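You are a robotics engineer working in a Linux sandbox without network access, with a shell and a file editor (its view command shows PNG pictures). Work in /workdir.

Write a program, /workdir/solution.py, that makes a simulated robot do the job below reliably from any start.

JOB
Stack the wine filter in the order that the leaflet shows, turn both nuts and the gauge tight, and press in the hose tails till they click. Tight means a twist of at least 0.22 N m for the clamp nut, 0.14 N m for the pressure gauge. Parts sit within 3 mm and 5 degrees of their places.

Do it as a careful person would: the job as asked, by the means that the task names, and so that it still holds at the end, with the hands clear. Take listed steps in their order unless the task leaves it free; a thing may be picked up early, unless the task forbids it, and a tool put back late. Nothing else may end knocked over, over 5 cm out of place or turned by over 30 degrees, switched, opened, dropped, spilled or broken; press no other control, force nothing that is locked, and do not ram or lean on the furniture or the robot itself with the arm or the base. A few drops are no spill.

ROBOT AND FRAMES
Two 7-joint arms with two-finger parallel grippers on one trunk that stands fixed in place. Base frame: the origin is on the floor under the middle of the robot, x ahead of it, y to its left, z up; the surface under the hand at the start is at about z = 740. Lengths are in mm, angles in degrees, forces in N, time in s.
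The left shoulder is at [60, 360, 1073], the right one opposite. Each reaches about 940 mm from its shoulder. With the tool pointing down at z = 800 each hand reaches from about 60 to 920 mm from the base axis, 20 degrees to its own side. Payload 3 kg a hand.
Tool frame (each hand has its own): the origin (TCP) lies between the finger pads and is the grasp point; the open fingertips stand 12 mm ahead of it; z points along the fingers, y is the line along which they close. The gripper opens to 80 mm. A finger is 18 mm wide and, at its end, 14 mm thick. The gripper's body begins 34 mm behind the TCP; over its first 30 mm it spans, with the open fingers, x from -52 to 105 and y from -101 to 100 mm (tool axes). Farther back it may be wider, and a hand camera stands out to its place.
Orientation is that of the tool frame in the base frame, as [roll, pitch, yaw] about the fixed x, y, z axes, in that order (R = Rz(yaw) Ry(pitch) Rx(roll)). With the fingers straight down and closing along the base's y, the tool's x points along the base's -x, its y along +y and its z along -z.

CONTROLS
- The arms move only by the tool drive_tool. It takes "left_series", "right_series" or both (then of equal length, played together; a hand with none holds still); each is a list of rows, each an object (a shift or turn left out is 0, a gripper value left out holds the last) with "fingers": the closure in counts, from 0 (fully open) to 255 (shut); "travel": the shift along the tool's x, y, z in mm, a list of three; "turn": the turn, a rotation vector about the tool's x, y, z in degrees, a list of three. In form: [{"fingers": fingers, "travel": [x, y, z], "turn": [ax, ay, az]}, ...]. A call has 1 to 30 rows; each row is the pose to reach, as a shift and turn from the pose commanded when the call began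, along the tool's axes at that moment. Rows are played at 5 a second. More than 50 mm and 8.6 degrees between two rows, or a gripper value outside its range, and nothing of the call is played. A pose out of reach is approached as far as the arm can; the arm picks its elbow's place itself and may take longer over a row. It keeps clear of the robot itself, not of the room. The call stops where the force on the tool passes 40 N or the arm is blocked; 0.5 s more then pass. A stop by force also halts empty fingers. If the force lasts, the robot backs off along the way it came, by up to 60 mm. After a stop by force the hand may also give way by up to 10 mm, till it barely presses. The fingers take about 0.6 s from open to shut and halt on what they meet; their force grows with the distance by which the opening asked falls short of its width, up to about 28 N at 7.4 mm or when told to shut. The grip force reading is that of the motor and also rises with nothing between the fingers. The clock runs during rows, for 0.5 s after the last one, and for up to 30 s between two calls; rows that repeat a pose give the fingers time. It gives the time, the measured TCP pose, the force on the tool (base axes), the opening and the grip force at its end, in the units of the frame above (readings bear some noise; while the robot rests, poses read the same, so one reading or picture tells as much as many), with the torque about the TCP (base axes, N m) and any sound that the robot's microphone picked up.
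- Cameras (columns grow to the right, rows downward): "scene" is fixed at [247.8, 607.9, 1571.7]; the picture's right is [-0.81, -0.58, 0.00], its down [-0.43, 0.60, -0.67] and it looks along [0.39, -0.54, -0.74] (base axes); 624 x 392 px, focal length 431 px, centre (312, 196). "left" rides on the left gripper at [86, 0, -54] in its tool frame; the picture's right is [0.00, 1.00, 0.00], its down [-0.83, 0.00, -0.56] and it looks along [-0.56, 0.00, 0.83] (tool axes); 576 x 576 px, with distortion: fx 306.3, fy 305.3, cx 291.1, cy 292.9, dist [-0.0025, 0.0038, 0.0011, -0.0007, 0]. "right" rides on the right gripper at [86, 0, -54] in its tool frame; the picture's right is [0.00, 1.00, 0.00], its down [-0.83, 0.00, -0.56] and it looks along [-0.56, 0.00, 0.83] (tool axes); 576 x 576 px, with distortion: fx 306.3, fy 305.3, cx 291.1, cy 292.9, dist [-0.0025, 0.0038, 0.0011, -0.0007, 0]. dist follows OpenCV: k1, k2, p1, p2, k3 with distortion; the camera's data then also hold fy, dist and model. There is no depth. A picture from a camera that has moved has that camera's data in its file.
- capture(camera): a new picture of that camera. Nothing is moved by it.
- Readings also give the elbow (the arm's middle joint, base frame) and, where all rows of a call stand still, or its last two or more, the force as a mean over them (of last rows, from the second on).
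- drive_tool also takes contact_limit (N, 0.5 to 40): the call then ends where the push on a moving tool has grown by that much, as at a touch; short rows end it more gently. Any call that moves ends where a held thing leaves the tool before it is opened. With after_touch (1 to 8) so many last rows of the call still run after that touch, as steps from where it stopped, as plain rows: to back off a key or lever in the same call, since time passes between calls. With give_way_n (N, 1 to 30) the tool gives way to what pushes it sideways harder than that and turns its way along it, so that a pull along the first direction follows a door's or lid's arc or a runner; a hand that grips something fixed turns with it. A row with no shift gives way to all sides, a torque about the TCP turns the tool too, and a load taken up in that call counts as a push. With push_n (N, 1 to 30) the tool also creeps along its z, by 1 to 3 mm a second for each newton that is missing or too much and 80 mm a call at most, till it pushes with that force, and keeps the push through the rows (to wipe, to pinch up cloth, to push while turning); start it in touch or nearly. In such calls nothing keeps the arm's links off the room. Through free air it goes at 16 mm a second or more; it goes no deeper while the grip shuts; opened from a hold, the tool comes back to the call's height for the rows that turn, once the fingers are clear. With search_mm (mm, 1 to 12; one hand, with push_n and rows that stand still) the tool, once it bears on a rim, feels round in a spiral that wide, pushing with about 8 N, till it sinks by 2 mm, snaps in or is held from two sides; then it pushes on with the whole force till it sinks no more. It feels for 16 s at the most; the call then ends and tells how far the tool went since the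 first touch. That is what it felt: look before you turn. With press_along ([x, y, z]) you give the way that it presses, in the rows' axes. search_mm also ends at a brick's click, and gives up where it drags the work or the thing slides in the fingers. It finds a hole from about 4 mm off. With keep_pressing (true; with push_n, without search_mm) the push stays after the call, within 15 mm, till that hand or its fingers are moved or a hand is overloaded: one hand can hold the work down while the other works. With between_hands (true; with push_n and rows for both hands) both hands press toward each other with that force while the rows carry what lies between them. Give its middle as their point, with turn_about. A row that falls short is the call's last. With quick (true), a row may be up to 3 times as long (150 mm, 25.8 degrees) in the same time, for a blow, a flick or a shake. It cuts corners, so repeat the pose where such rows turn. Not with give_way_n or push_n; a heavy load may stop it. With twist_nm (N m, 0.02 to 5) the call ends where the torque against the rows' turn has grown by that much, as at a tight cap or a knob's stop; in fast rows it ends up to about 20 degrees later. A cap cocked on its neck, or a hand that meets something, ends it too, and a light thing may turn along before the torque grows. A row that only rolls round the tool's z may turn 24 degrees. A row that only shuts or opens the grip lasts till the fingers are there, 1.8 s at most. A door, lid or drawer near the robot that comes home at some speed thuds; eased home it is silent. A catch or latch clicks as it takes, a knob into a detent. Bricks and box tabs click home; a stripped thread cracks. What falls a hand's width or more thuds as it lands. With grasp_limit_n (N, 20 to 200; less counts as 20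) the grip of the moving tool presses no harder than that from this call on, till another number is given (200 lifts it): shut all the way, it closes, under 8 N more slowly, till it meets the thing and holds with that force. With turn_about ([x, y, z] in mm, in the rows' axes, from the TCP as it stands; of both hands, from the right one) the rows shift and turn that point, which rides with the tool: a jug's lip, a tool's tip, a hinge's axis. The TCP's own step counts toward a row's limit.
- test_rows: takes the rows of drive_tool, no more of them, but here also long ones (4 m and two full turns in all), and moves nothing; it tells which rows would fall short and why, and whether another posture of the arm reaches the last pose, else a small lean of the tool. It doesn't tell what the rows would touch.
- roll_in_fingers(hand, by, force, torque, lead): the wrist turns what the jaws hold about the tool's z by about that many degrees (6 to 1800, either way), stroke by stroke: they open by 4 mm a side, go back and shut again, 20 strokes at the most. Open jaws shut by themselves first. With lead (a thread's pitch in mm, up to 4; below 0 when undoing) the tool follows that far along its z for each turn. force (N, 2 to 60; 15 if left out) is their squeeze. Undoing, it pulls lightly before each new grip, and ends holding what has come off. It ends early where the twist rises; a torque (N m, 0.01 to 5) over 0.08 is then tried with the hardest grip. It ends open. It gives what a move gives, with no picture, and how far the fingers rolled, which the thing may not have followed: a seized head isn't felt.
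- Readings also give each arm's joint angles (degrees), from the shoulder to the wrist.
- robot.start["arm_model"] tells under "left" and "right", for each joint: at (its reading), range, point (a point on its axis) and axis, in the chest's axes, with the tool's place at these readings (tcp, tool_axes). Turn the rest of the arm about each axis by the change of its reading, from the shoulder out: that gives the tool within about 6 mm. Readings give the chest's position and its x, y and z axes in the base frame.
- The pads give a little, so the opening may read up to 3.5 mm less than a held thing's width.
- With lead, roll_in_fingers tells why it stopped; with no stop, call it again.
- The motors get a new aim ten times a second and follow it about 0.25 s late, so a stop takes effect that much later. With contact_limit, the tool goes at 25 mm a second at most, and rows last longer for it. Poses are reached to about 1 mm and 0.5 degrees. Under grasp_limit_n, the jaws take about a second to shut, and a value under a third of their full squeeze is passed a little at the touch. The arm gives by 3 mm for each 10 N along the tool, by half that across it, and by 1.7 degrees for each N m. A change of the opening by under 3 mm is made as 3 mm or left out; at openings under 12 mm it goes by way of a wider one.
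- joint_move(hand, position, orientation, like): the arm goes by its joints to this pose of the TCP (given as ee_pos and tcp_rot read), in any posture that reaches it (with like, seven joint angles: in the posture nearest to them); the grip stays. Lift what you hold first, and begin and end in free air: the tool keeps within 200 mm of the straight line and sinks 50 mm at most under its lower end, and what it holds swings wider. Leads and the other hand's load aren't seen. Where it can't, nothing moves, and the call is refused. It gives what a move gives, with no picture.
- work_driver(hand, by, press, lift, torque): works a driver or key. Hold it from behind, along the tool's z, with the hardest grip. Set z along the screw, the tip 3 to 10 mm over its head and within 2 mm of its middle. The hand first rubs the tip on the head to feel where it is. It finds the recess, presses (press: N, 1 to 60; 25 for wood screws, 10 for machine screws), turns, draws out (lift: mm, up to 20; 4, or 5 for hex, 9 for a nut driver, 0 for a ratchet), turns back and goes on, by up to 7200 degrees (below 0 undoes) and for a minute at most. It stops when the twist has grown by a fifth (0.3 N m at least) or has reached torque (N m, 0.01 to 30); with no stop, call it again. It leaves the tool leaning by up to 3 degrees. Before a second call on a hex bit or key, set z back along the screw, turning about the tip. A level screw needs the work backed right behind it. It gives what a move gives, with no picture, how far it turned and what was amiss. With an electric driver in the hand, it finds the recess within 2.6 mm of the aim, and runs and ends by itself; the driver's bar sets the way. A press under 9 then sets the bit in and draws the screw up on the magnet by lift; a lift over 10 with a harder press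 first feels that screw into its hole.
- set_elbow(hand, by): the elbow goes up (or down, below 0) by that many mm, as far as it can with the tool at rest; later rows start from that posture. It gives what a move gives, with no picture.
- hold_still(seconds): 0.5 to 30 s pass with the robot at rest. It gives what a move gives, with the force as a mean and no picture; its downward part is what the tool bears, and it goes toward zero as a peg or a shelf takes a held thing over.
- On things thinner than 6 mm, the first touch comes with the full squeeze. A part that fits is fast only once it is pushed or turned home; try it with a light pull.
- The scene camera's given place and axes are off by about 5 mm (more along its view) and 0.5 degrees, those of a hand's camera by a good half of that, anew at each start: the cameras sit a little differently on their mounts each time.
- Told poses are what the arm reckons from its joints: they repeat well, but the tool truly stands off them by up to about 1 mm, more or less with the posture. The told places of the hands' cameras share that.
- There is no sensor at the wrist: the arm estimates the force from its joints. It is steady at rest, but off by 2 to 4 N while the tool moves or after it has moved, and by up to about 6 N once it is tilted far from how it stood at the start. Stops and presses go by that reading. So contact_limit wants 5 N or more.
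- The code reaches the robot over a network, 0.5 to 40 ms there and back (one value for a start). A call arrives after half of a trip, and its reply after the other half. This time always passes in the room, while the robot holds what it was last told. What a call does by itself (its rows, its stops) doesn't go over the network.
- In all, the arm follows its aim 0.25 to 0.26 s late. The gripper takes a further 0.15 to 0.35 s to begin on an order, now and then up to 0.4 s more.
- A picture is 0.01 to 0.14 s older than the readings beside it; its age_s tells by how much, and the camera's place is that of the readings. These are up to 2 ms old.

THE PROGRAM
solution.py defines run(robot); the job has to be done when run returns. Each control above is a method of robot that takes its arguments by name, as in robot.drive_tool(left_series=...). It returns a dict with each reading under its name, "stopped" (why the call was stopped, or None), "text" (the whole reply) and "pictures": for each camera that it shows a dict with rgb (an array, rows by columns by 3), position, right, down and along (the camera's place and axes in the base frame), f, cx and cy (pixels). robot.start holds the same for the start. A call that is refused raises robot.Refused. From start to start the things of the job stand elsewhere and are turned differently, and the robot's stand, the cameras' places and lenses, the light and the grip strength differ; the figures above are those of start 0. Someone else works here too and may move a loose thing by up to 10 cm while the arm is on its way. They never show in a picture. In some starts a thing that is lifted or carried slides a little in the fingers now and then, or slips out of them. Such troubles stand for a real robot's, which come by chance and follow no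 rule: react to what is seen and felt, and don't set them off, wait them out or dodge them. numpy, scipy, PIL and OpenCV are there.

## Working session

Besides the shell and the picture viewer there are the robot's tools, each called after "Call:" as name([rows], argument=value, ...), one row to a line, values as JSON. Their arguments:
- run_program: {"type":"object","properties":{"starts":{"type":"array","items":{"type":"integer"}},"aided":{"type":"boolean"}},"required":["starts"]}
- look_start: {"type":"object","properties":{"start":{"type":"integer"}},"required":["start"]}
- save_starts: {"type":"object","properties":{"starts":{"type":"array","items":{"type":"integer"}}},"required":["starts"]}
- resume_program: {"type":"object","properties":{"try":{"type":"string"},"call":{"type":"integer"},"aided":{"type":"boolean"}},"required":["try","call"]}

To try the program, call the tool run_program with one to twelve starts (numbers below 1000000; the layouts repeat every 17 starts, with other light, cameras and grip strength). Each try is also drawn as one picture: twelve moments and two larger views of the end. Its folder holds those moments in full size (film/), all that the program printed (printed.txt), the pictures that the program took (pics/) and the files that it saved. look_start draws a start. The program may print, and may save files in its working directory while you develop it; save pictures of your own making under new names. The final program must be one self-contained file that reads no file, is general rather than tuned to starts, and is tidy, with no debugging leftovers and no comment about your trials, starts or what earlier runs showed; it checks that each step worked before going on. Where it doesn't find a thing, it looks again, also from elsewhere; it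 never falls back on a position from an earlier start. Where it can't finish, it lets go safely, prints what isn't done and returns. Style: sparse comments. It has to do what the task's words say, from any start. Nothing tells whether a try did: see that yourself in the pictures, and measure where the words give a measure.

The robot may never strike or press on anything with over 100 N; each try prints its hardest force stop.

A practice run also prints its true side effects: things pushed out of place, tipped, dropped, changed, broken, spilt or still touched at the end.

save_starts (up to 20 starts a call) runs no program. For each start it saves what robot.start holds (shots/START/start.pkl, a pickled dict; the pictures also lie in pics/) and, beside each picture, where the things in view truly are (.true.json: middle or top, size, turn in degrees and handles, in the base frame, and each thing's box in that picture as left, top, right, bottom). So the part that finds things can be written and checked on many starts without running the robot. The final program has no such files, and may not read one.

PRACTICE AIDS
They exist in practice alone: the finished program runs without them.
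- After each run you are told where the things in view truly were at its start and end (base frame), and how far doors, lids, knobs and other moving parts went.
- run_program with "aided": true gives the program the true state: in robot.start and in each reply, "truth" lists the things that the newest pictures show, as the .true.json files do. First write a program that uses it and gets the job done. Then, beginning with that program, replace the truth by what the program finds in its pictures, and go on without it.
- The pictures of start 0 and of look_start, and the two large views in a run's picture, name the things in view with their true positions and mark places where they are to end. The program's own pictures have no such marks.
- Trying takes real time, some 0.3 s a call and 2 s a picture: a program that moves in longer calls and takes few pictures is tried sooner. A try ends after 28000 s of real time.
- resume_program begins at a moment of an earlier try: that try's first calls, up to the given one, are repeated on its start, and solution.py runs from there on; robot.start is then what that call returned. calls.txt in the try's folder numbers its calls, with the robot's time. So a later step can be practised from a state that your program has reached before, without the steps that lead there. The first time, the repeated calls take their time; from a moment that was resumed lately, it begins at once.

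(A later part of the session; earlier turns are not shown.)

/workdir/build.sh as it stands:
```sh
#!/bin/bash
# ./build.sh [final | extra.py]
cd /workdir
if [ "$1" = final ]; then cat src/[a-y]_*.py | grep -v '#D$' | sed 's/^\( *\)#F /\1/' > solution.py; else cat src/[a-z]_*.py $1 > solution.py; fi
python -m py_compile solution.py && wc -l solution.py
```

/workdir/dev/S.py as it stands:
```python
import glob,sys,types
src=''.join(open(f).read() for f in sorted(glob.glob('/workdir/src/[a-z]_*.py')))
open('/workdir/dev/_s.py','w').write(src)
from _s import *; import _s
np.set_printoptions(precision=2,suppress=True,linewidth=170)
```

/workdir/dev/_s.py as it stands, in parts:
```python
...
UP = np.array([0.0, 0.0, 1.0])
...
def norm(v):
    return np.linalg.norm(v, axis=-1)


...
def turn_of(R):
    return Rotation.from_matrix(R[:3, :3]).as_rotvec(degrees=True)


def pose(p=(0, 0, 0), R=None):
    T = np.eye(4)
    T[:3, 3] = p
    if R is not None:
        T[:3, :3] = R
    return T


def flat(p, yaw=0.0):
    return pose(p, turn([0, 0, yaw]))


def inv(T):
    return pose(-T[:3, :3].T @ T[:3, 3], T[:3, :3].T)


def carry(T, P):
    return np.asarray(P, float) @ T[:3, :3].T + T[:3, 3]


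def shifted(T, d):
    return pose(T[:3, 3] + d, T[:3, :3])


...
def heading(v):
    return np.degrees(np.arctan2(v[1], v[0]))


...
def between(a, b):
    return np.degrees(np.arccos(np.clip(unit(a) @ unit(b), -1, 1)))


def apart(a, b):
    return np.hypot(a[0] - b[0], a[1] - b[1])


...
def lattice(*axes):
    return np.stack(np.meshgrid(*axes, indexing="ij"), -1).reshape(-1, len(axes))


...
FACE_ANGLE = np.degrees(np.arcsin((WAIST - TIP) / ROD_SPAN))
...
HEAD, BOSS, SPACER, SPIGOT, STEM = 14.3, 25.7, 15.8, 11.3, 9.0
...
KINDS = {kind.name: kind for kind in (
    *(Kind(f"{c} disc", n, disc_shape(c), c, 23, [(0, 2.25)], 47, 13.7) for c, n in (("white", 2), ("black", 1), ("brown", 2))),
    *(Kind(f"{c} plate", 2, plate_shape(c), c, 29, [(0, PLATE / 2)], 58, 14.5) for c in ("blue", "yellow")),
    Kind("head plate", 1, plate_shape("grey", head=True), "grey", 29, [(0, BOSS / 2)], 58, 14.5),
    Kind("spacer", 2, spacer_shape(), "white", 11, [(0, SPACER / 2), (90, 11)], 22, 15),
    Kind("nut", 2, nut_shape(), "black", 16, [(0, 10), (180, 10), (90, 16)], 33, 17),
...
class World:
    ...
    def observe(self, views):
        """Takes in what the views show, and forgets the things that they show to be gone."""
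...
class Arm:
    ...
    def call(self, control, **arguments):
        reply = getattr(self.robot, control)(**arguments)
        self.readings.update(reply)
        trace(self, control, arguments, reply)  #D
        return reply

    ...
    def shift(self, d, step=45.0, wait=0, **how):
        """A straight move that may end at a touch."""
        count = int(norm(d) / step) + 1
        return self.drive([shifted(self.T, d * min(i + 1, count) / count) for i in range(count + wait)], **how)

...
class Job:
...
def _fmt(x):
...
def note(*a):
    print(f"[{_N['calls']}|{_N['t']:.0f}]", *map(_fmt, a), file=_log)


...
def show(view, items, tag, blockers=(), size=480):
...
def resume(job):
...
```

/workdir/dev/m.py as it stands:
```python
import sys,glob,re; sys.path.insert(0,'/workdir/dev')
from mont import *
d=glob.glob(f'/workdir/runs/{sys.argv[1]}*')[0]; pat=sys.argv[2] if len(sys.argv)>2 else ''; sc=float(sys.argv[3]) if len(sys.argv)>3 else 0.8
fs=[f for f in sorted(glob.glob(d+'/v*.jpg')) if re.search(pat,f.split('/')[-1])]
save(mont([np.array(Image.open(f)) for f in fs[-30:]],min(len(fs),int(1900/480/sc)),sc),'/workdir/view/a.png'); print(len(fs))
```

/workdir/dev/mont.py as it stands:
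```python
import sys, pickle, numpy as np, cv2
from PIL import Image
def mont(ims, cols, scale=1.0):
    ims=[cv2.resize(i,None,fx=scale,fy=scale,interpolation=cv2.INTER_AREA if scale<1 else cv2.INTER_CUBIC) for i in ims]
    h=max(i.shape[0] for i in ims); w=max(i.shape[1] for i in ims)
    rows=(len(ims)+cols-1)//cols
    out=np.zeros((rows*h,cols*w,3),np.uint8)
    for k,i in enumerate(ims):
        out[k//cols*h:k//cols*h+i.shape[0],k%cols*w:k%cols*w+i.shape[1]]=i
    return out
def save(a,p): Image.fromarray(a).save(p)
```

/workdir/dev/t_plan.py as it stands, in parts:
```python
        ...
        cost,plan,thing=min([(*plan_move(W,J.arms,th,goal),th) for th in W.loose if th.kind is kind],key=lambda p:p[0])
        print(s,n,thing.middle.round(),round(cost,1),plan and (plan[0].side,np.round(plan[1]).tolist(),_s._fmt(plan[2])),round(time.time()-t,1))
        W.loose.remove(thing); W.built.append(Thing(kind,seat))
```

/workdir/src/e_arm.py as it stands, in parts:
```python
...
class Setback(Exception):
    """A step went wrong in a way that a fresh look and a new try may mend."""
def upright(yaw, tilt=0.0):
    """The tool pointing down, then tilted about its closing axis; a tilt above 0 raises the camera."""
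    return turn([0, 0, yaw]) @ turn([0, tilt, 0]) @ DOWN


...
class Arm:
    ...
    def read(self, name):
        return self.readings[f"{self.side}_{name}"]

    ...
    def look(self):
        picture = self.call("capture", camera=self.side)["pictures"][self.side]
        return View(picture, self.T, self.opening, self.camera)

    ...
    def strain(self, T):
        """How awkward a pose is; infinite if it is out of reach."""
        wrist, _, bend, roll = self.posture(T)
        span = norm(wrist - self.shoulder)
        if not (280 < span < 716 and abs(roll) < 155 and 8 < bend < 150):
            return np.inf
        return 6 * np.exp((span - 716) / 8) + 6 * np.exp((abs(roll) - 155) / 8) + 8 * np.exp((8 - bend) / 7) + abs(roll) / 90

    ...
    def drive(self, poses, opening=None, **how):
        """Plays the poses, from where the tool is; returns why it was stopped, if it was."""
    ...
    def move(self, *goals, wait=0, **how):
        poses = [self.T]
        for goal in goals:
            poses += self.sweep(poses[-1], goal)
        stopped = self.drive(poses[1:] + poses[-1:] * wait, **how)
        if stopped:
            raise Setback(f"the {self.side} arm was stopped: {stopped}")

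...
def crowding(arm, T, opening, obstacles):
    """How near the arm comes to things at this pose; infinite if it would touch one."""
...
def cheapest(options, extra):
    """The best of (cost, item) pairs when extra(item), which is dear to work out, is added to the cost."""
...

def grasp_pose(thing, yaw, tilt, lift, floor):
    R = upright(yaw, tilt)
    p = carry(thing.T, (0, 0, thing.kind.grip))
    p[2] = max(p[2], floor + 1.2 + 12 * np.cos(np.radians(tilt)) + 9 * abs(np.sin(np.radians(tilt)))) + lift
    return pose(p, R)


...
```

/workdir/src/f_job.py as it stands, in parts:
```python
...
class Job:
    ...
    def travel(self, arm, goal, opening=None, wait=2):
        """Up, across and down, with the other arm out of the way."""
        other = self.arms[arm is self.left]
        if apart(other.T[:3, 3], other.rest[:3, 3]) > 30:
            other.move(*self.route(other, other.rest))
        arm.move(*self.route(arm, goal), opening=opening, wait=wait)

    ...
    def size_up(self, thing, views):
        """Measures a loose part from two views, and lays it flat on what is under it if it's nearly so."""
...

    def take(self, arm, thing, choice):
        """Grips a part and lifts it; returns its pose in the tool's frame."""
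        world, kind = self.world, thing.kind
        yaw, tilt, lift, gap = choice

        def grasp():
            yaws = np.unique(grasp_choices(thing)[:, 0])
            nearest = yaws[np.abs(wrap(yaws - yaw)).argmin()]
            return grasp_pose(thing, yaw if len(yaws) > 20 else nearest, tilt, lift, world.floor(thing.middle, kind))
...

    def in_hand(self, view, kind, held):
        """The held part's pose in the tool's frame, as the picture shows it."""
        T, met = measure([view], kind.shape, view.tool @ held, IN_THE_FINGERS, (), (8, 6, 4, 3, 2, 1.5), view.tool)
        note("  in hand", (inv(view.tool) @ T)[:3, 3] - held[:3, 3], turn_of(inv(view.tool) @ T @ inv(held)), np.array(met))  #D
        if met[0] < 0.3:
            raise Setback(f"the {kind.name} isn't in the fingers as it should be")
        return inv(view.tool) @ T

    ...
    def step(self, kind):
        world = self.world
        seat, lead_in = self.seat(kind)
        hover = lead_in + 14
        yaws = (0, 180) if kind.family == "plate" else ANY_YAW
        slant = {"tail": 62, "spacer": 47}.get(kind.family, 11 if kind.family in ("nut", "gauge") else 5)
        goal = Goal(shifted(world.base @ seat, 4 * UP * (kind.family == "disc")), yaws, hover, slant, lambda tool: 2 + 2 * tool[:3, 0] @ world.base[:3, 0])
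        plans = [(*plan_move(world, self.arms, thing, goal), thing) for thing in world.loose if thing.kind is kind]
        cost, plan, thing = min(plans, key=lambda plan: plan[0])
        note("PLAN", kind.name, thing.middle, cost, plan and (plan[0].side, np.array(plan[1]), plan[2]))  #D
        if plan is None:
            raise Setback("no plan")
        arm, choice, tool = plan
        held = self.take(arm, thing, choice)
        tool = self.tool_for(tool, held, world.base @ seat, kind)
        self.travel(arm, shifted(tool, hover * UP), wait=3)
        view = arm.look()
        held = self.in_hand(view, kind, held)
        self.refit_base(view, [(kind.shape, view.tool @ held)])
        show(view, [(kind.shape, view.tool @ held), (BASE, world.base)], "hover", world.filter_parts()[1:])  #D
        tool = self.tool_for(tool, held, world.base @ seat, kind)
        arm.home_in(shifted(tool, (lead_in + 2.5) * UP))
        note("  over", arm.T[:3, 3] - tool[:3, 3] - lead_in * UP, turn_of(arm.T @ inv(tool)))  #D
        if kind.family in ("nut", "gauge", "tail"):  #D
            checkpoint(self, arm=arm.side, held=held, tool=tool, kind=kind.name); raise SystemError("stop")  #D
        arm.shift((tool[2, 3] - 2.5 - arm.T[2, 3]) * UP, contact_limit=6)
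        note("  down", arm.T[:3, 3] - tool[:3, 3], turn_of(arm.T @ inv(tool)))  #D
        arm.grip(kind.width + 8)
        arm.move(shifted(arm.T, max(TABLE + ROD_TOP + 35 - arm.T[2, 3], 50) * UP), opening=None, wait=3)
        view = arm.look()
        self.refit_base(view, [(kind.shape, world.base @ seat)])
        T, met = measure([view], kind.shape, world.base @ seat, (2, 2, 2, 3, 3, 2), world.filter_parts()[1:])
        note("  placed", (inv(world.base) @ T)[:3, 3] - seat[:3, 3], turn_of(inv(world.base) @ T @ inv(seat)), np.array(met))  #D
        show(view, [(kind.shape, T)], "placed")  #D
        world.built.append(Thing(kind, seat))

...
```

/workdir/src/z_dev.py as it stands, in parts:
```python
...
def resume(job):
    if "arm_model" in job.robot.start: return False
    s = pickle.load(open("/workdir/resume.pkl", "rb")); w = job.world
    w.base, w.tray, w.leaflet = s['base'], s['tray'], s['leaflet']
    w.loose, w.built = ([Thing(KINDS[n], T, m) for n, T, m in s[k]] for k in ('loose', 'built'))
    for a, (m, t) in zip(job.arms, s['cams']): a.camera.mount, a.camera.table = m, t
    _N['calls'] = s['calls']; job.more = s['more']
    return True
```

```bash
cd /workdir && python - <<'E'
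import re
s=open('src/e_arm.py').read()
i=s.index('def grasp_pose(')
s=s[:i]+'''class Grip:
    """The tool's pose on a part, the part's width between the pads and the gap left on each side before shutting."""

    def __init__(self, T, width, gap, cost):
        self.T, self.width, self.gap, self.cost = T, width, gap, cost


def grips(world, thing):
    kind, axis, length = thing.kind, thing.T[:3, 2], heading(thing.T[:3, 0])
    floor, slope = world.floor(thing.middle, kind), between(axis, UP)
    every_way, tilts = np.arange(0, 360, 15), (0, -10, 10, -20, 20, -30, 30, -37, 37, -45, 45, -53, 53, -60, 60)
    holds = [(lattice(every_way, tilts), (0, 0, kind.grip), kind.width, floor, 0)]
    if kind.family == "disc":
        holds = [(lattice(every_way, tilts[:5]), *holds[0][1:])]
    elif kind.family == "plate":
        holds = [(lattice(length + np.add.outer((0, 180), (-FACE_ANGLE, FACE_ANGLE)).ravel(), tilts[:7]), *holds[0][1:])]
        if kind.name == "head plate":
            holds.append((lattice(every_way, tilts[:5]), (0, 0, BOSS), 23.8, floor + HEAD, 6))
    elif 5 < slope < 175:
        holds = [([(heading(axis) + yaw, tilt) for yaw in (0, 180) for tilt in tilts]
                  + [(heading(axis), slope), (heading(axis) + 180, -slope)] * int(slope < 45), *holds[0][1:])]
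    found = []
    for angles, spot, width, under, cost in holds:
        for yaw, tilt in angles:
            p = carry(thing.T, spot)
            p[2] = max(p[2], under + 1.2 + 12 * np.cos(np.radians(tilt)) + 9 * abs(np.sin(np.radians(tilt))))
            for lift, gap, more in ((0, 9, 0), (0, 4, 5), (4.5, 7, 9))[:2 if kind.family == "disc" or cost else 3]:
                found.append(Grip(pose(p + lift * UP, upright(yaw, tilt)), width, gap, cost + more + abs(tilt) / 8))
    return found


def plan_move(world, arms, thing, goal):
    """The cheapest way to take a part to a goal in one grip: cost, (arm, grip, tool pose at the goal)."""
    obstacles, placings = world.obstacles(thing), {}

    def placing(arm, grip):
        held = inv(grip.T) @ thing.T
        if len(goal.yaws) > 2 and thing.kind.family != "plate":
            held = held @ flat((0, 0, 0), heading(held[1, :2]) - 90)
        key = (arm, *np.round(held[:3, [0, 2]].ravel() * 12), *np.round(held[:3, 3] / 2))
        if key not in placings:
            tools = [goal.T @ flat((0, 0, 0), yaw) @ inv(held) for yaw in goal.yaws]
            options = [(arm.strain(T) + arm.strain(shifted(T, goal.hover * UP)) / 2 + goal.liking(T), T)
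                       for T in tools if between(T[:3, 2], -UP) <= goal.slant]
            cost, T = cheapest(options, lambda T: crowding(arm, T, grip.width + 8, obstacles))
            placings[key] = (cost, T) if T is None else (cost + between(T[:3, 2], -UP) / 8, T)
        return placings[key]

    def rest_of_cost(item):
        arm, grip = item
        cost = placing(arm, grip)[0]
        return cost if cost == np.inf else cost + crowding(arm, grip.T, grip.width + 2 * grip.gap, obstacles)

    cost, item = cheapest([(grip.cost + arm.strain(grip.T), (arm, grip)) for grip in grips(world, thing) for arm in arms], rest_of_cost)
    return (cost, None) if item is None else (cost, (*item, placing(*item)[1]))
'''
open('src/e_arm.py','w').write(s)
s=open('src/f_job.py').read()
i=s.index('    def take('); j=s.index('    def in_hand(')
s=s[:i]+'''    def take(self, arm, thing, grip):
        """Grips a part and lifts it; returns its pose in the tool's frame."""
        world, kind = self.world, thing.kind

        def grasp():
            alike = [other.T for other in grips(world, thing) if (other.width, other.gap) == (grip.width, grip.gap)]
            return min(alike, key=lambda T: norm(turn_of(inv(T) @ grip.T)) + norm(T[:3, 3] - grip.T[:3, 3]) / 10)

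        self.travel(arm, shifted(grasp(), 115 * UP), 80)
        views, planned = [arm.look()], thing
        world.observe(views)
        thing = min((other for other in world.loose if other.kind is kind), key=lambda other: apart(other.middle, planned.middle), default=None)
        if thing is None or apart(thing.middle, planned.middle) > 12 or between(thing.T[:3, 2], planned.T[:3, 2]) > 30:
            raise Setback(f"the {kind.name} isn't where it was")
        arm.move(shifted(grasp(), 42 * UP), wait=2)
        views.append(arm.look())
        self.size_up(thing, views)
        goal = grasp()
        arm.move(shifted(goal, 27 * UP), opening=grip.width + 2 * grip.gap, wait=2)
        arm.move(shifted(goal, 20 * UP))
        if arm.drive([goal], contact_limit=8) and arm.T[2, 3] > goal[2, 3] + 2:
            raise Setback(f"the fingers met something over the {kind.name}")
        held = inv(arm.T) @ thing.T
        arm.grip(grip.width - 4 if kind.family == "disc" else 0)
        if abs(arm.opening - grip.width + 1.5) > (1.8 if kind.family == "disc" else 4):
            arm.grip(grip.width + 2 * grip.gap)
            raise Setback(f"the fingers missed the {kind.name}")
        world.loose.remove(thing)
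        held[1, 3] -= carry(held, (0, 0, kind.grip))[1]
        arm.move(shifted(arm.T, 40 * UP))
        return held

'''+s[j:]
s=s.replace('''{"tail": 62, "spacer": 47}.get''','''{"tail": 62, "spacer": 47, "plate": 21}.get''')
s=s.replace("np.array(plan[1]), plan[2])","plan[1].T, plan[1].width, plan[1].gap, plan[2])").replace("arm, choice, tool = plan","arm, grip, tool = plan").replace("self.take(arm, thing, choice)","self.take(arm, thing, grip)").replace("arm.grip(kind.width + 8)","arm.grip(grip.width + 8)")
open('src/f_job.py','w').write(s)
s=open('dev/t_plan.py').read()
s=s.replace('''{"tail": 62, "spacer": 47}.get''','''{"tail": 62, "spacer": 47, "plate": 21}.get''').replace("np.round(plan[1]).tolist()","_s._fmt(plan[1].T),plan[1].width,plan[1].gap").replace("01[01]_","010_")
open('dev/t_plan.py','w').write(s)
E
python dev/t_plan.py 0 | tail -17; ./build.sh; cp runs/011_start0/state_181.pkl resume.pkl
```

```text
0 white disc [ 665. -349.  759.] 13.1 ('right', '[ 664.72 -349.15  770.7 ]y30.0l[0. 0.]', 47, 9, '[662.83 -50.58 785.  ]y29.8l[-0.01 -0.14]') 0.6
0 blue plate [543. 132. 747.] 6.2 ('right', '[542.93 131.62 754.5 ]y22.8l[0. 0.]', 58, 9, '[662.81 -50.58 786.3 ]y74.6l[-0.01 -0.14]') 0.3
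0 white disc [ 601. -386.  759.] 11.7 ('right', '[ 601.29 -385.74  770.7 ]y105.0l[0. 0.]', 47, 9, '[662.79 -50.58 799.8 ]y44.8l[-0.01 -0.14]') 0.3
0 yellow plate [730. 375. 747.] 8.5 ('left', '[730.45 375.41 754.5 ]y-88.9l[0. 0.]', 58, 9, '[662.78 -50.58 801.1 ]y-75.1l[-0.01 -0.14]') 0.4
0 black disc [ 601. -455.  759.] 10.8 ('right', '[ 600.7  -455.45  770.7 ]y30.0l[0. 0.]', 47, 9, '[662.76 -50.58 814.6 ]y44.8l[-0.01 -0.14]') 0.3
0 blue plate [548. 310. 747.] 11.8 ('left', '[547.82 309.85 754.5 ]y30.0l[0. 0.]', 58, 9, '[662.74 -50.58 815.9 ]y-75.1l[-0.01 -0.14]') 0.1
0 brown disc [ 664. -419.  759.] 10.3 ('right', '[ 664.42 -419.14  770.7 ]y30.0l[0. 0.]', 47, 9, '[662.72 -50.58 829.4 ]y44.8l[-0.01 -0.14]') 0.6
0 yellow plate [762.  25. 747.] 20.7 ('left', '[762.48  24.56 754.58]y-105.4l[-9.64  2.66]', 58, 4, '[662.71 -50.58 830.78]y-105.4l[-9.65  2.52]') 0.3
0 brown disc [ 602. -315.  759.] 11.0 ('right', '[ 602.   -315.36  770.7 ]y45.0l[0. 0.]', 47, 9, '[662.69 -50.57 844.2 ]y44.8l[-0.01 -0.14]') 0.3
0 head plate [ 797. -181.  753.] 7.8 ('right', '[ 797.15 -180.91  767.5 ]y30.0l[0. 0.]', 23.8, 9, '[662.64 -50.57 858.5 ]y34.9l[-0.01 -0.14]') 0.4
0 spacer [ 856. -355.  748.] 10.7 ('right', '[ 855.5 -354.6  755. ]y150.0l[-5.   -8.66]', 22, 9, '[662.9   14.43 860.29]y89.8l[-10.01  -0.09]') 4.6
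0 spacer [ 742. -419.  753.] 11.7 ('right', '[ 742.37 -419.48  760.  ]y45.0l[0. 0.]', 22, 9, '[ 662.38 -115.57  860.31]y29.8l[-0.01 -0.14]') 2.9
0 nut [ 617. -612.  750.] 2.2 ('right', '[ 616.53 -611.89  757.  ]y15.0l[0. 0.]', 33, 9, '[662.85  14.43 878.09]y29.8l[-0.01 -0.14]') 1.0
0 nut [ 507. -422.  750.] 5.1 ('right', '[ 506.61 -421.86  757.  ]y15.0l[-2.59  9.66]', 33, 9, '[ 662.34 -115.57  878.11]y22.3l[-3.8   9.12]') 0.5
0 gauge [ 747. -517.  760.] inf None 0.1
0 red tail [ 519. -287.  751.] 25.4 ('right', '[ 520.4  -287.04  756.09]y-164.9l[-7.81 28.96]', 21.6, 9, '[596.02   6.57 785.23]y112.2l[-55.55 -22.83]') 2.7
0 green tail [ 859. -484.  751.] 29.6 ('right', '[ 858.85 -483.3   756.05]y105.9l[-43.27 -12.36]', 21.6, 9, '[ 594.97 -106.86  785.25]y59.8l[ 38.89 -22.77]') 2.1
1329 solution.py
```

Call:
resume_program(try="011_start0", call=181)

```text
start 0: the program ran to its end; ended at 343 s after 38 calls; force stops 0; side effects: none; picture: runs/012_start0/film.png
truly, at the start (base frame, mm): white filter disc middle [601.0, -385.0, 759.0], turned -90.0 degrees; blue filter plate middle [548.0, 311.0, 747.0], turned 15.0 degrees; white filter disc middle [664.0, -350.0, 759.0], turned -90.0 degrees; yellow filter plate middle [762.0, 24.0, 747.0], turned -90.0 degrees; black filter disc middle [601.0, -455.0, 759.0], turned -90.0 degrees; blue filter plate middle [542.0, 131.0, 747.0], turned 38.0 degrees; brown filter disc middle [601.0, -315.0, 759.0], turned -90.0 degrees; yellow filter plate middle [731.0, 376.0, 747.0], turned -104.0 degrees; brown filter disc middle [664.0, -420.0, 759.0], turned -90.0 degrees; head plate middle [796.0, -181.0, 753.0], turned -95.0 degrees; spacer middle [742.0, -420.0, 753.0], turned -162.0 degrees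; spacer middle [854.0, -355.0, 748.0], turned 146.0 degrees; clamp nut middle [616.0, -611.0, 750.0], turned 69.0 degrees; clamp nut middle [508.0, -421.0, 750.0], turned -66.0 degrees; pressure gauge middle [746.0, -517.0, 760.0], turned 180.0 degrees; red hose tail middle [520.0, -287.0, 751.0], turned 16.0 degrees
truly, at the end (base frame, mm): blue filter plate middle [663.0, -50.0, 809.0], turned -90.0 degrees; yellow filter plate middle [762.0, 24.0, 747.0], turned -90.0 degrees; blue filter plate middle [664.0, -50.0, 779.0], turned 90.0 degrees; brown filter disc middle [601.0, -315.0, 759.0], turned -90.0 degrees; yellow filter plate middle [664.0, -50.0, 794.0], turned -90.0 degrees; brown filter disc middle [663.0, -51.0, 814.0], turned -75.0 degrees; head plate middle [796.0, -181.0, 753.0], turned -95.0 degrees; spacer middle [742.0, -420.0, 753.0], turned -162.0 degrees; spacer middle [854.0, -355.0, 748.0], turned 146.0 degrees; clamp nut middle [616.0, -611.0, 750.0], turned 69.0 degrees; clamp nut middle [508.0, -421.0, 750.0], turned -66.0 degrees; pressure gauge middle [746.0, -517.0, 760.0], turned 180.0 degrees; red hose tail middle [520.0, -287.0, 751.0], turned 16.0 degrees; green hose tail middle [859.0, -481.0, 751.0], turned 108.0 degrees; filter base middle [641.0, -50.0, 809.0], turned -90.0 degrees; leaflet middle [973.0, -17.0, 873.0], turned -98.0 degrees
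Traceback (most recent call last):
  File "solution.py", line 1255, in run
    Job(robot).run()
    ~~~~~~~~~~~~~~^^
  File "solution.py", line 1250, in run
    self.step(KINDS[name])
    ~~~~~~~~~^^^^^^^^^^^^^
  File "solution.py", line 1217, in step
    cost, plan, thing = min(plans, key=lambda plan: plan[0])
                        ~~~^^^^^^^^^^^^^^^^^^^^^^^^^^^^^^^^^
ValueError: min() iterable argument is empty
```

```bash
cd /workdir && cut -c1-260 runs/012_start0/log.txt; python dev/m.py 012 '' 0.8
```

```text
[1|279]     . r drive 14 0  [ 488.7 -439.3 1060.3]y-0.0l[ 0.  11.9] F [-0.3  0.   0.4] [0.12 0.13 0.12] w 80.00 0.10 q [  1  72 -12]  
[3|282]     . r drive 10 0  [ 750.4 -440.8 1059.3]y-0.2l[-0.1  0.2] F [-0.4 -0.7  0.7] [0.14 0.14 0.02] w 80.00 0.10 q [-10  71  -1]  
[5|285]     . r drive 11 0  [ 729.9 -130.1 1060.7]y0.1l[ 0.1 -0.2] F [-0.6 -1.1 -0.3] [0.12 0.04 0.12] w 80.00 0.20 q [-14  73  26]  
[7|287]     . r drive 10 0  [ 489.5 -109.6 1060.2]y0.2l[-0.04 11.9 ] F [ 0.  -0.2 -0.3] [0.18 0.2  0.11] w 80.00 0.10 q [ 7 72 25]  
[9|290]     . r drive 11   [ 398.3 -519.8 1060.6]y-0.2l[-0.1  0.4] F [0.3 0.6 0.5] [0.02 0.28 0.11] w 80.00 0.10 q [ -1  60 -24]  
[10|294]     . l drive 12 0  [ 489.5  169.9 1060.3]y0.2l[-0.24 11.9 ] F [-1.1  3.   1.8] [-0.39 -0.14  0.17] w 79.60 0.10 q [-4 72 28]  
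[12|296]     . l drive 10 0  [ 730.8  189.3 1059.5]y-0.1l[0.2 0.3] F [0.5 2.8 0.7] [-0.21  0.07  0.07] w 79.60 0.10 q [29 76 -1]  
[14|299]     . l drive 11 0  [ 750.7  509.8 1060. ]y-0.3l[-0.1  0. ] F [-1.   2.7  0.4] [-0.25 -0.11 -0.14] w 79.60 0.10 q [ 34  79 -30]  
[16|302]     . l drive 10 0  [ 490.   499.4 1059. ]y0.2l[-0.04 11.5 ] F [0.  3.  1.7] [-0.31 -0.03  0.06] w 79.60 0.20 q [ 16  73 -32]  
[18|307]     . l drive 19 0  [ 581.  -102.   927.9]y39.9l[ 12.97 -15.09] F [1.  2.9 1.3] [-0.29  0.13 -0.07] w 79.60 0.20 q [49 65 60]  
[20|310]     . l drive 12 0  [666.5 -47.5 946.4]y9.6l[-2.55 15.09] F [-2.   3.2  0.3] [-0.19 -0.13  0.1 ] w 79.60 0.00 q [54 95 24]  
[22|314]     . l drive 16 0  [547.2  16.2 901.8]y-35.1l[-20.1  -28.78] F [-1.9  3.5  1.8] [-0.17  0.01 -0.23] w 79.60 0.00 q [101  16 -76]  
[24|317]     . l drive 16 0  [647.2 -73.7 947.2]y-80.1l[14.81  2.38] F [ 0.   2.3 -0.7] [-0.18 -0.08  0.01] w 79.60 0.00 q [ 34  87 -56]  
[26|321]     . l drive 13 0  [688.6  13.  928. ]y-125.4l[-16.58  11.53] F [-1.2  2.2  1.2] [-0.17 -0.13  0.02] w 79.60 0.10 q [  52   76 -124]  
[27|321] calibrated left [-1.68 -1.51  2.43] [-0.19  0.11 -0.09] base [663.07 -49.79 739.77]r[ 0.08 -0.02 -0.04] [0.43 0.48 0.38 0.47 0.37]
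[28|325]     . l drive 19   [ 399.4  519.6 1061.5]y0.1l[ 0.1 -0.2] F [-0.9  4.  -0.2] [-0.31  0.08 -0.06] w 79.60 0.00 q [ 34  70 -54]  
[29|330]     . r drive 18 0  [589.2   7.8 929.9]y-47.0l[-14.44 -13.84] F [-1.6 -0.3  0.4] [ 0.18 -0.03  0.03] w 80.00 0.10 q [-49  60 116]  
[31|332]     . r drive 12 0  [665.6 -56.4 946.4]y-17.0l[ 4.36 14.25] F [-0.8  1.  -0.2] [-0.04  0.1   0.23] w 80.00 0.20 q [-27  76  57]  
[33|336]     . r drive 16 0  [ 540.3 -104.5  903. ]y28.2l[ 16.49 -30.98] F [-1.6 -0.2  2.1] [0.   0.15 0.09] w 80.00 0.00 q [-111    6   93]  
[35|340]     . r drive 16 0  [650.3 -27.5 945.9]y72.8l[-14.3    4.53] F [-1.  -0.4 -0.4] [0.08 0.04 0.07] w 80.00 0.00 q [-45  84 -20]  
[37|343]     . r drive 13 0  [ 680.3 -119.7  927.8]y118.2l[17.4   9.45] F [-0.4  1.5  0.5] [-0.1   0.15  0.08] w 80.00 0.00 q [-40  66 -78]  
[38|343] calibrated right [-0.04  0.11  0.3 ] [-0.08 -0.06 -0.2 ] base [662.86 -49.03 740.18]r[ 0.03 -0.15 -0.08] [0.49 0.53 0.44 0.53 0.32]
[38|343] world: leaflet [879. -12. 744.]r[ -3.4  -59.93  -5.89] tray [ 690.7  -384.06  739.44]r[-0.04 -0.04 -0.  ]
[38|343]     spacer [ 742.55 -418.6   752.9 ] 0 0.93
[38|343]     yellow plate [762.29  25.63 747.4 ] 0 0.92
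[38|343]     head plate [ 795.92 -180.31  752.85] 0 0.87
[38|343]     brown disc [ 601.29 -314.23  759.25] 0 0.85
[38|343]     nut [ 507.68 -420.48  750.  ] 0 0.85
[38|343]     red tail [ 520.49 -285.85  750.8 ] 90 0.82
[38|343]     spacer [ 855.38 -353.49  747.9 ] 0 0.81
[38|343]     green tail [ 858.59 -480.55  750.8 ] 90 0.75
[38|343]     gauge [ 746.78 -515.71  760.  ] 90 0.73
[38|343]     nut [ 612.18 -606.14  750.  ] 0 0.61
[38|343]     brown disc [703.06 -92.68 759.55] 0 0.53
[38|343] checkpoint 38 0
10
```

View /workdir/view/a.png

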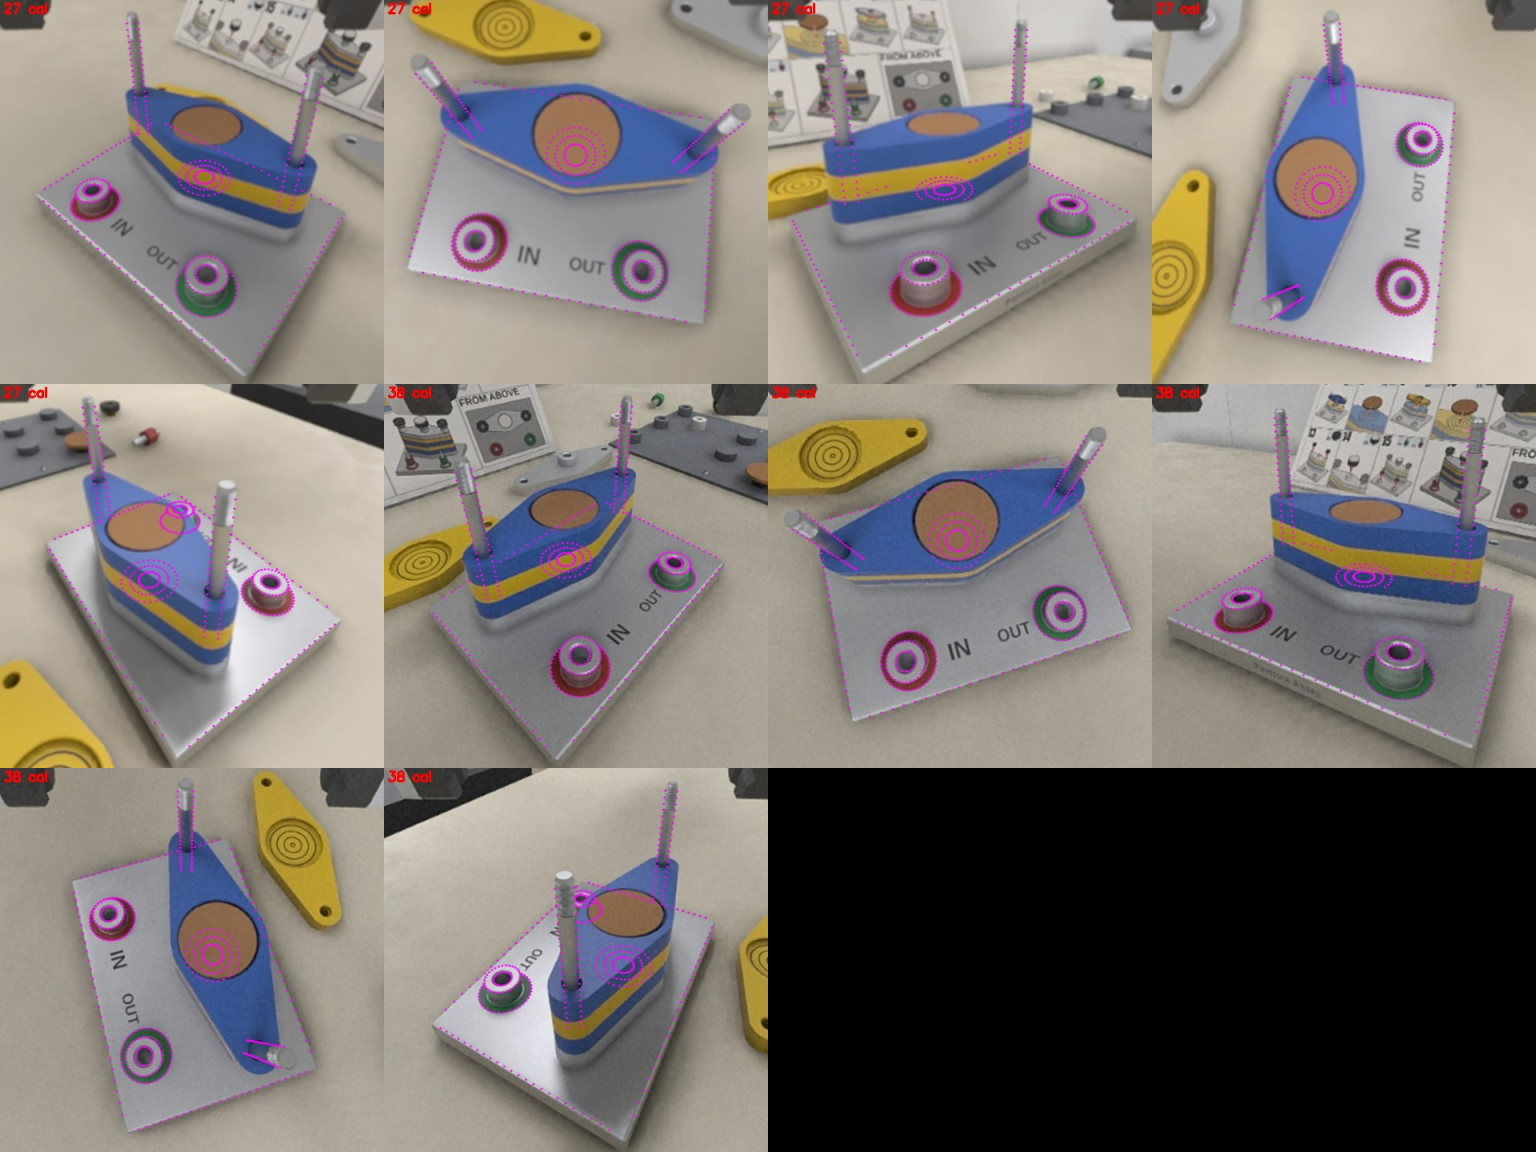

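```bash
cd /workdir && sed -i 's/if "arm_model" in job.robot.start: return False/if job.robot.start["time"] < 1: return False/' src/z_dev.py && ./build.sh
```

```text
1329 solution.py
```

Call:
resume_program(try="011_start0", call=181)

```text
start 0: the program ran to its end; ended at 436 s after 118 calls; force stops 0; side effects: filter nut0 is still touched; picture: runs/013_start0/film.png
truly, at the start (base frame, mm): white filter disc middle [601.0, -385.0, 759.0], turned -90.0 degrees; blue filter plate middle [548.0, 311.0, 747.0], turned 15.0 degrees; white filter disc middle [664.0, -350.0, 759.0], turned -90.0 degrees; yellow filter plate middle [762.0, 24.0, 747.0], turned -90.0 degrees; black filter disc middle [601.0, -455.0, 759.0], turned -90.0 degrees; blue filter plate middle [542.0, 131.0, 747.0], turned 38.0 degrees; brown filter disc middle [601.0, -315.0, 759.0], turned -90.0 degrees; yellow filter plate middle [731.0, 376.0, 747.0], turned -104.0 degrees; brown filter disc middle [664.0, -420.0, 759.0], turned -90.0 degrees; head plate middle [796.0, -181.0, 753.0], turned -95.0 degrees; spacer middle [742.0, -420.0, 753.0], turned -162.0 degrees; spacer middle [854.0, -355.0, 748.0], turned 146.0 degrees; clamp nut middle [616.0, -611.0, 750.0], turned 69.0 degrees; clamp nut middle [508.0, -421.0, 750.0], turned -66.0 degrees; pressure gauge middle [746.0, -517.0, 760.0], turned 180.0 degrees; red hose tail middle [520.0, -287.0, 751.0], turned 16.0 degrees
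truly, at the end (base frame, mm): blue filter plate middle [663.0, -50.0, 809.0], turned -90.0 degrees; yellow filter plate middle [663.0, -49.0, 824.0], turned -90.0 degrees; blue filter plate middle [664.0, -50.0, 779.0], turned 90.0 degrees; brown filter disc middle [663.0, -50.0, 829.0], turned -92.0 degrees; yellow filter plate middle [664.0, -50.0, 794.0], turned -90.0 degrees; head plate middle [663.0, -50.0, 845.0], turned -90.0 degrees; spacer middle [663.0, 15.0, 854.0], turned -174.0 degrees; spacer middle [663.0, -115.0, 854.0], turned -137.0 degrees; clamp nut middle [663.0, 15.0, 891.0], turned 83.0 degrees; clamp nut middle [508.0, -421.0, 750.0], turned -66.0 degrees; pressure gauge middle [746.0, -517.0, 760.0], turned 180.0 degrees; red hose tail middle [520.0, -287.0, 751.0], turned 16.0 degrees; green hose tail middle [859.0, -481.0, 751.0], turned 108.0 degrees; filter base middle [641.0, -50.0, 809.0], turned -90.0 degrees; leaflet middle [973.0, -17.0, 873.0], turned -98.0 degrees
Traceback (most recent call last):
  File "solution.py", line 1255, in run
    Job(robot).run()
    ~~~~~~~~~~~~~~^^
  File "solution.py", line 1250, in run
    self.step(KINDS[name])
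    ~~~~~~~~~^^^^^^^^^^^^^
  File "solution.py", line 1233, in step
    checkpoint(self, arm=arm.side, held=held, tool=tool, kind=kind.name); raise SystemError("stop")  #D
                                                                          ^^^^^^^^^^^^^^^^^^^^^^^^^
SystemError: stop
```

```bash
cd /workdir && grep -v '     \. ' runs/013_start0/log.txt | cut -c1-220; tail -3 runs/013_start0/calls.txt; head -3 runs/013_start0/calls.txt; python dev/m.py 013 '' 0.65
```

```text
[181|0] checkpoint 181 7
[181|0] PLAN yellow plate [762.11  23.16 747.4 ] 22.06 (left [762.11  23.16 755.55]y-105.2l[-19.3    5.24] 58 4 [662.95 -48.98 831.82]y-105.1l[-19.3    5.16])
[186|288]   sized yellow plate [761.98  24.32 747.46] slope 0.56 [0.92 0.74]
[186|288]   laid [762.01  24.37 747.54] [0.93 0.71]
[193|297]   in hand [-0.03  0.17 -0.45] [0.04 0.2  0.36] [0.48]
[193|297]   base [663.38 -49.63 740.19]r[0.   0.01 0.22] moved [ 0.38 -0.67  0.13] [0.67]
[198|301]   over [-0.11 -0.46  2.28] [ 0.26  0.09 -0.29]
[199|305]   down [-0.21 -0.06  1.38] [ 0.02 -0.04 -0.02]
[202|308]   base [663.2  -49.95 740.07]r[-0.03 -0.02 -0.13] moved [-0.18 -0.31 -0.12] [0.65]
[202|308]   placed [ 0.01 -0.22  0.53] [-0.27  0.04  0.51] [0.79]
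[202|308] checkpoint 202 8
[202|308] PLAN brown disc [ 601.24 -313.12  759.25] 10.84 (right [ 601.24 -313.12  770.7 ]y45.0l[0. 0.] 47 9 [663.16 -49.89 844.27]y44.9l[-0.03 -0.02])
[207|318]   sized brown disc [ 601.34 -314.03  759.09] slope 0.05 [0.7  0.85]
[207|318]   laid [ 601.28 -314.1   759.22] [0.7  0.84]
[214|327]   in hand [-1.13 -0.11  0.18] [-0.3  -0.63 -0.01] [0.74]
[214|327]   base [662.99 -49.14 740.45]r[-0.04  0.    0.08] moved [-0.21  0.81  0.38] [0.72]
[219|332]   over [-0.47  0.32  1.82] [ 0.06 -0.16 -0.36]
[220|333]   down [ 0.73 -0.58  4.62] [ 0.27 -0.09 -0.37]
[223|336]   base [662.89 -48.9  740.27]r[-0.01 -0.03  0.08] moved [-0.1   0.24 -0.18] [0.79]
[223|336]   placed [-0.06 -0.35  1.38] [ 2.15 -1.28  0.  ] [0.88]
[223|336] checkpoint 223 9
[223|336] PLAN head plate [ 795.96 -180.56  752.85] 7.77 (right [ 795.96 -180.56  767.5 ]y30.0l[0. 0.] 23.80 9 [662.82 -48.88 858.77]y35.0l[-0.01 -0.03])
[227|341]   sized head plate [ 795.86 -180.21  752.86] slope 0.72 [0.79 0.59]
[227|341]   laid [ 795.81 -180.2   752.92] [0.78 0.58]
[234|350]   in hand [-0.24 -0.1   0.01] [-0.11  0.12 -0.36] [0.54]
[234|350]   base [662.69 -49.05 740.18]r[ 0.01 -0.02  0.06] moved [-0.19 -0.15 -0.09] [0.82]
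[239|354]   over [-1.18  0.01  2.09] [-0.18 -0.05  0.14]
[240|357]   down [-0.08  0.41  1.19] [-0.18 -0.05  0.14]
[243|360]   base [662.75 -49.23 740.08]r[-0.   -0.01  0.07] moved [ 0.06 -0.18 -0.09] [0.8]
[243|360]   placed [0.12 0.45 0.24] [-0.15 -0.53  0.13] [0.64]
[243|360] checkpoint 243 10
[243|360] PLAN spacer [ 743.87 -419.37  752.9 ] 10.30 (right [ 743.87 -419.37  760.  ]y45.0l[0. 0.] 22 9 [662.64  15.78 860.38]y30.1l[-0.   -0.01])
[247|370]   sized spacer [ 742.6  -418.74  752.7 ] slope 0.93 [0.95 0.94]
[247|370]   laid [ 742.44 -418.9   752.87] [0.94 0.92]
[254|379]   in hand [-0.87 -0.12 -0.05] [-0.08 -1.11 -0.  ] [0.63]
[254|379]   base [663.18 -48.71 739.96]r[ 0.   -0.01  0.21] moved [ 0.43  0.52 -0.13] [0.81]
[259|384]   over [ 0.52 -0.72  2.95] [ 0.09 -0.21  0.23]
[260|386]   down [ 0.42 -0.52  0.75] [ 0.09 -0.21  0.23]
[263|389]   base [662.96 -48.93 739.89]r[ 0.01 -0.01  0.18] moved [-0.22 -0.22 -0.07] [0.8]
[263|389]   placed [ 0.37 -0.31  0.39] [ 0.26 -0.66 -0.01] [0.63]
[263|389] checkpoint 263 11
[263|389] PLAN spacer [ 855.77 -353.23  747.9 ] 10.33 (right [ 855.77 -353.23  755.  ]y30.0l[ 5.   -8.66] 22 9 [ 663.15 -113.94  860.19]y90.2l[10.01  0.02])
[267|396]   sized spacer [ 855.06 -353.57  747.77] slope 0.20 [0.83 0.73]
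[267|396]   laid [ 854.99 -353.59  747.86] [0.83 0.73]
[274|405]   in hand [-0.51 -0.08 -0.56] [-0.06 -1.09  0.04] [0.63]
[274|405]   base [662.97 -49.48 740.31]r[0.04 0.   0.07] moved [ 0.01 -0.55  0.42] [0.66]
[279|410]   over [ 0.54 -0.07  2.32] [-0.15 -0.14 -0.17]
[280|411]   down [ 0.64 -0.27 32.42] [-0.15 -0.14 -0.17]
[283|413]   base [663.47 -49.47 740.57]r[ 0.02 -0.01  0.03] moved [0.51 0.02 0.26] [0.69]
[283|413]   placed [ 0.05  0.29 -0.48] [-2.26 -0.12 -0.  ] [0.54]
[283|413] checkpoint 283 12
[283|413] PLAN nut [ 617.29 -610.31  750.  ] 2.23 (right [ 617.29 -610.31  757.  ]y15.0l[0. 0.] 33 9 [663.42  15.49 878.69]y30.0l[ 0.02 -0.01])
[287|420]   sized nut [ 617.55 -610.06  749.83] slope 0.20 [0.75 0.73]
[287|420]   laid [ 617.45 -610.1   749.97] [0.75 0.73]
[294|431]   in hand [ 0.3  -0.11 -0.49] [-0.1  -0.22 -0.  ] [0.69]
[294|431]   base [662.99 -48.75 740.25]r[ 0.02 -0.01  0.17] moved [-0.48  0.72 -0.32] [0.79]
[299|436]   over [-0.38 -0.35  2.79] [0.07 0.27 0.07]
[299|436] checkpoint 299 12
297 434.0 s drive_tool
298 435.0 s drive_tool
299 435.9 s drive_tool
1 3.7 s drive_tool
2 5.5 s drive_tool
3 5.5 s capture
17
```

View /workdir/view/a.png

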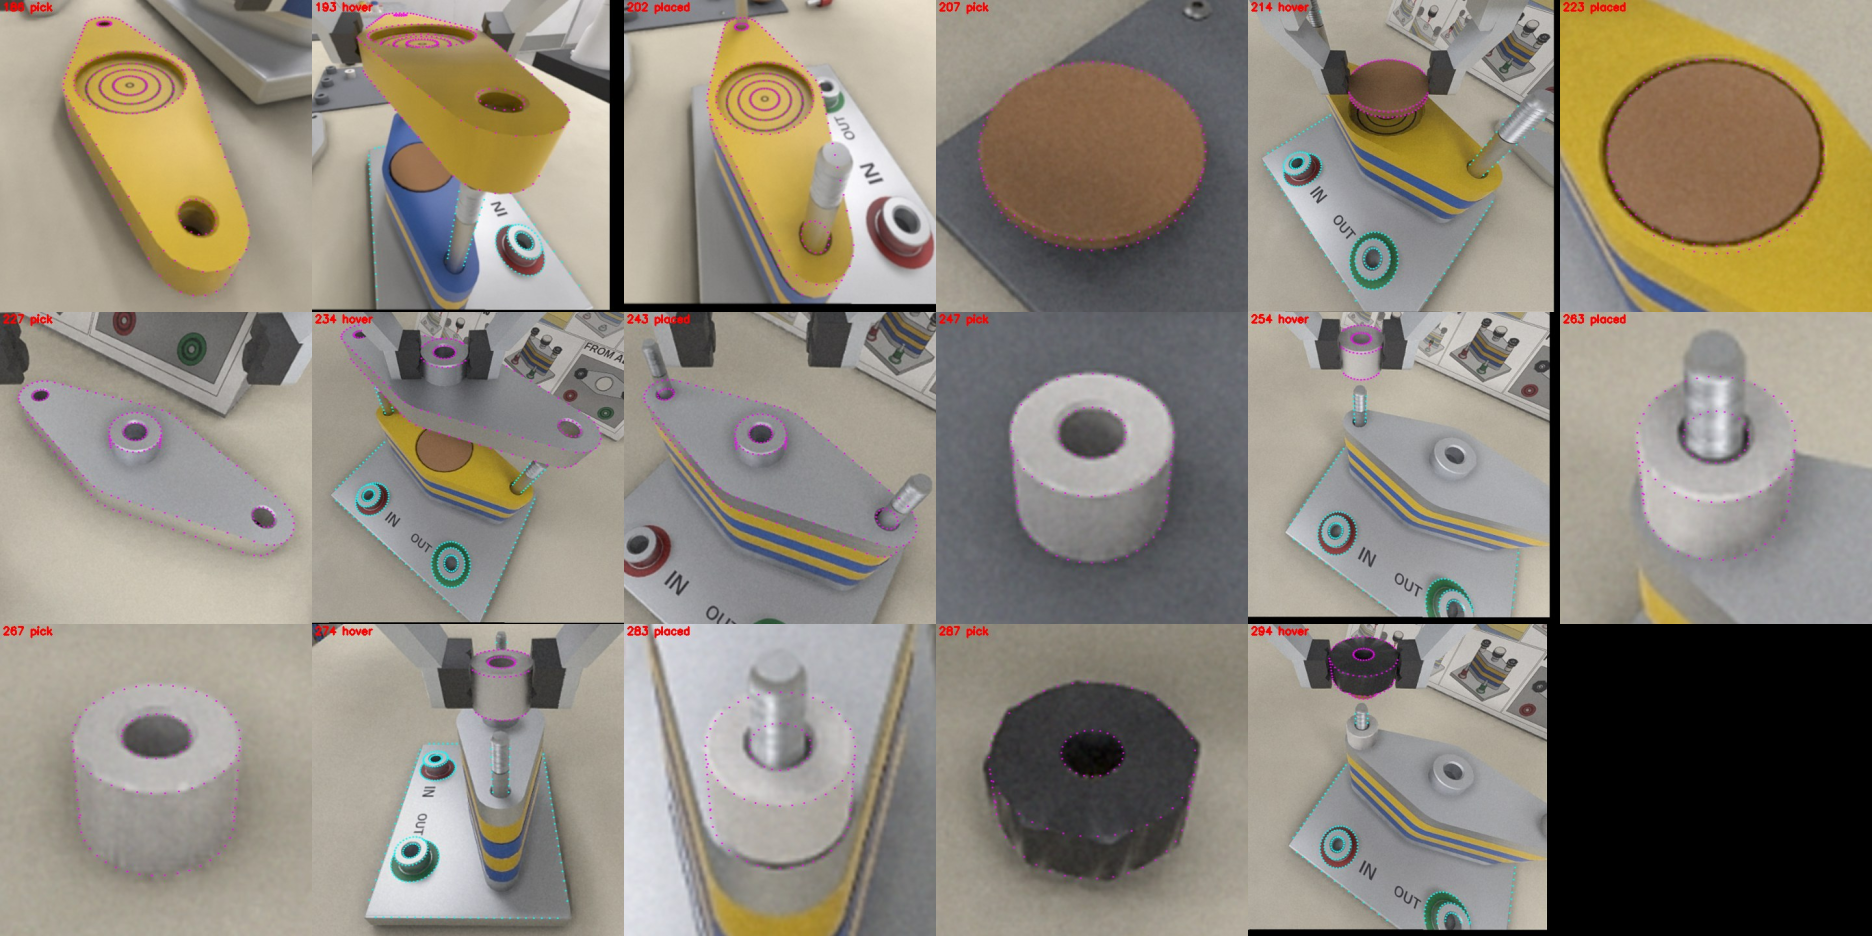

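```bash
cd /workdir && cp runs/013_start0/state_299.pkl resume.pkl && cat > dev/x1.py <<'E'


def run(robot):
    J = Job(robot); resume(J); m = J.more; arm = J.right; tool = m['tool']; held = m['held']; kind = KINDS['nut']
    def st(tag): note(tag, arm.T[:3, 3] - tool[:3, 3], turn_of(arm.T @ inv(tool)))
    def pic(tag):
        v = arm.look(); show(v, [(kind.shape, v.tool @ held)], tag)
    arm.shift(-20 * UP, contact_limit=6); st("down"); pic("down")
    for i in range(4):
        r = arm.call("roll_in_fingers", hand="right", by=360, lead=1.25, torque=0.3, force=15); note(r["text"][:600]); st("rolled"); pic("rolled")
E
./build.sh dev/x1.py
```

```text
1339 solution.py
```

Call:
resume_program(try="013_start0", call=299)

```text
start 0: the program ran to its end; ended at 557 s after 10 calls; force stops 0; side effects: none; picture: runs/014_start0/film.png
truly, at the start (base frame, mm): white filter disc middle [601.0, -385.0, 759.0], turned -90.0 degrees; blue filter plate middle [548.0, 311.0, 747.0], turned 15.0 degrees; white filter disc middle [664.0, -350.0, 759.0], turned -90.0 degrees; yellow filter plate middle [762.0, 24.0, 747.0], turned -90.0 degrees; black filter disc middle [601.0, -455.0, 759.0], turned -90.0 degrees; blue filter plate middle [542.0, 131.0, 747.0], turned 38.0 degrees; brown filter disc middle [601.0, -315.0, 759.0], turned -90.0 degrees; yellow filter plate middle [731.0, 376.0, 747.0], turned -104.0 degrees; brown filter disc middle [664.0, -420.0, 759.0], turned -90.0 degrees; head plate middle [796.0, -181.0, 753.0], turned -95.0 degrees; spacer middle [742.0, -420.0, 753.0], turned -162.0 degrees; spacer middle [854.0, -355.0, 748.0], turned 146.0 degrees; clamp nut middle [616.0, -611.0, 750.0], turned 69.0 degrees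; clamp nut middle [508.0, -421.0, 750.0], turned -66.0 degrees; pressure gauge middle [746.0, -517.0, 760.0], turned 180.0 degrees; red hose tail middle [520.0, -287.0, 751.0], turned 16.0 degrees
truly, at the end (base frame, mm): blue filter plate middle [663.0, -50.0, 809.0], turned -90.0 degrees; yellow filter plate middle [663.0, -49.0, 824.0], turned -90.0 degrees; blue filter plate middle [663.0, -50.0, 779.0], turned 90.0 degrees; yellow filter plate middle [663.0, -50.0, 794.0], turned -90.0 degrees; head plate middle [663.0, -49.0, 845.0], turned -90.0 degrees; spacer middle [663.0, 15.0, 854.0], turned -174.0 degrees; spacer middle [663.0, -115.0, 854.0], turned -137.0 degrees; clamp nut middle [663.0, 15.0, 874.0], turned 75.0 degrees; clamp nut middle [508.0, -421.0, 750.0], turned -66.0 degrees; red hose tail middle [520.0, -287.0, 751.0], turned 16.0 degrees; filter base middle [641.0, -50.0, 809.0], turned -90.0 degrees; leaflet middle [973.0, -17.0, 873.0], turned -98.0 degrees
```

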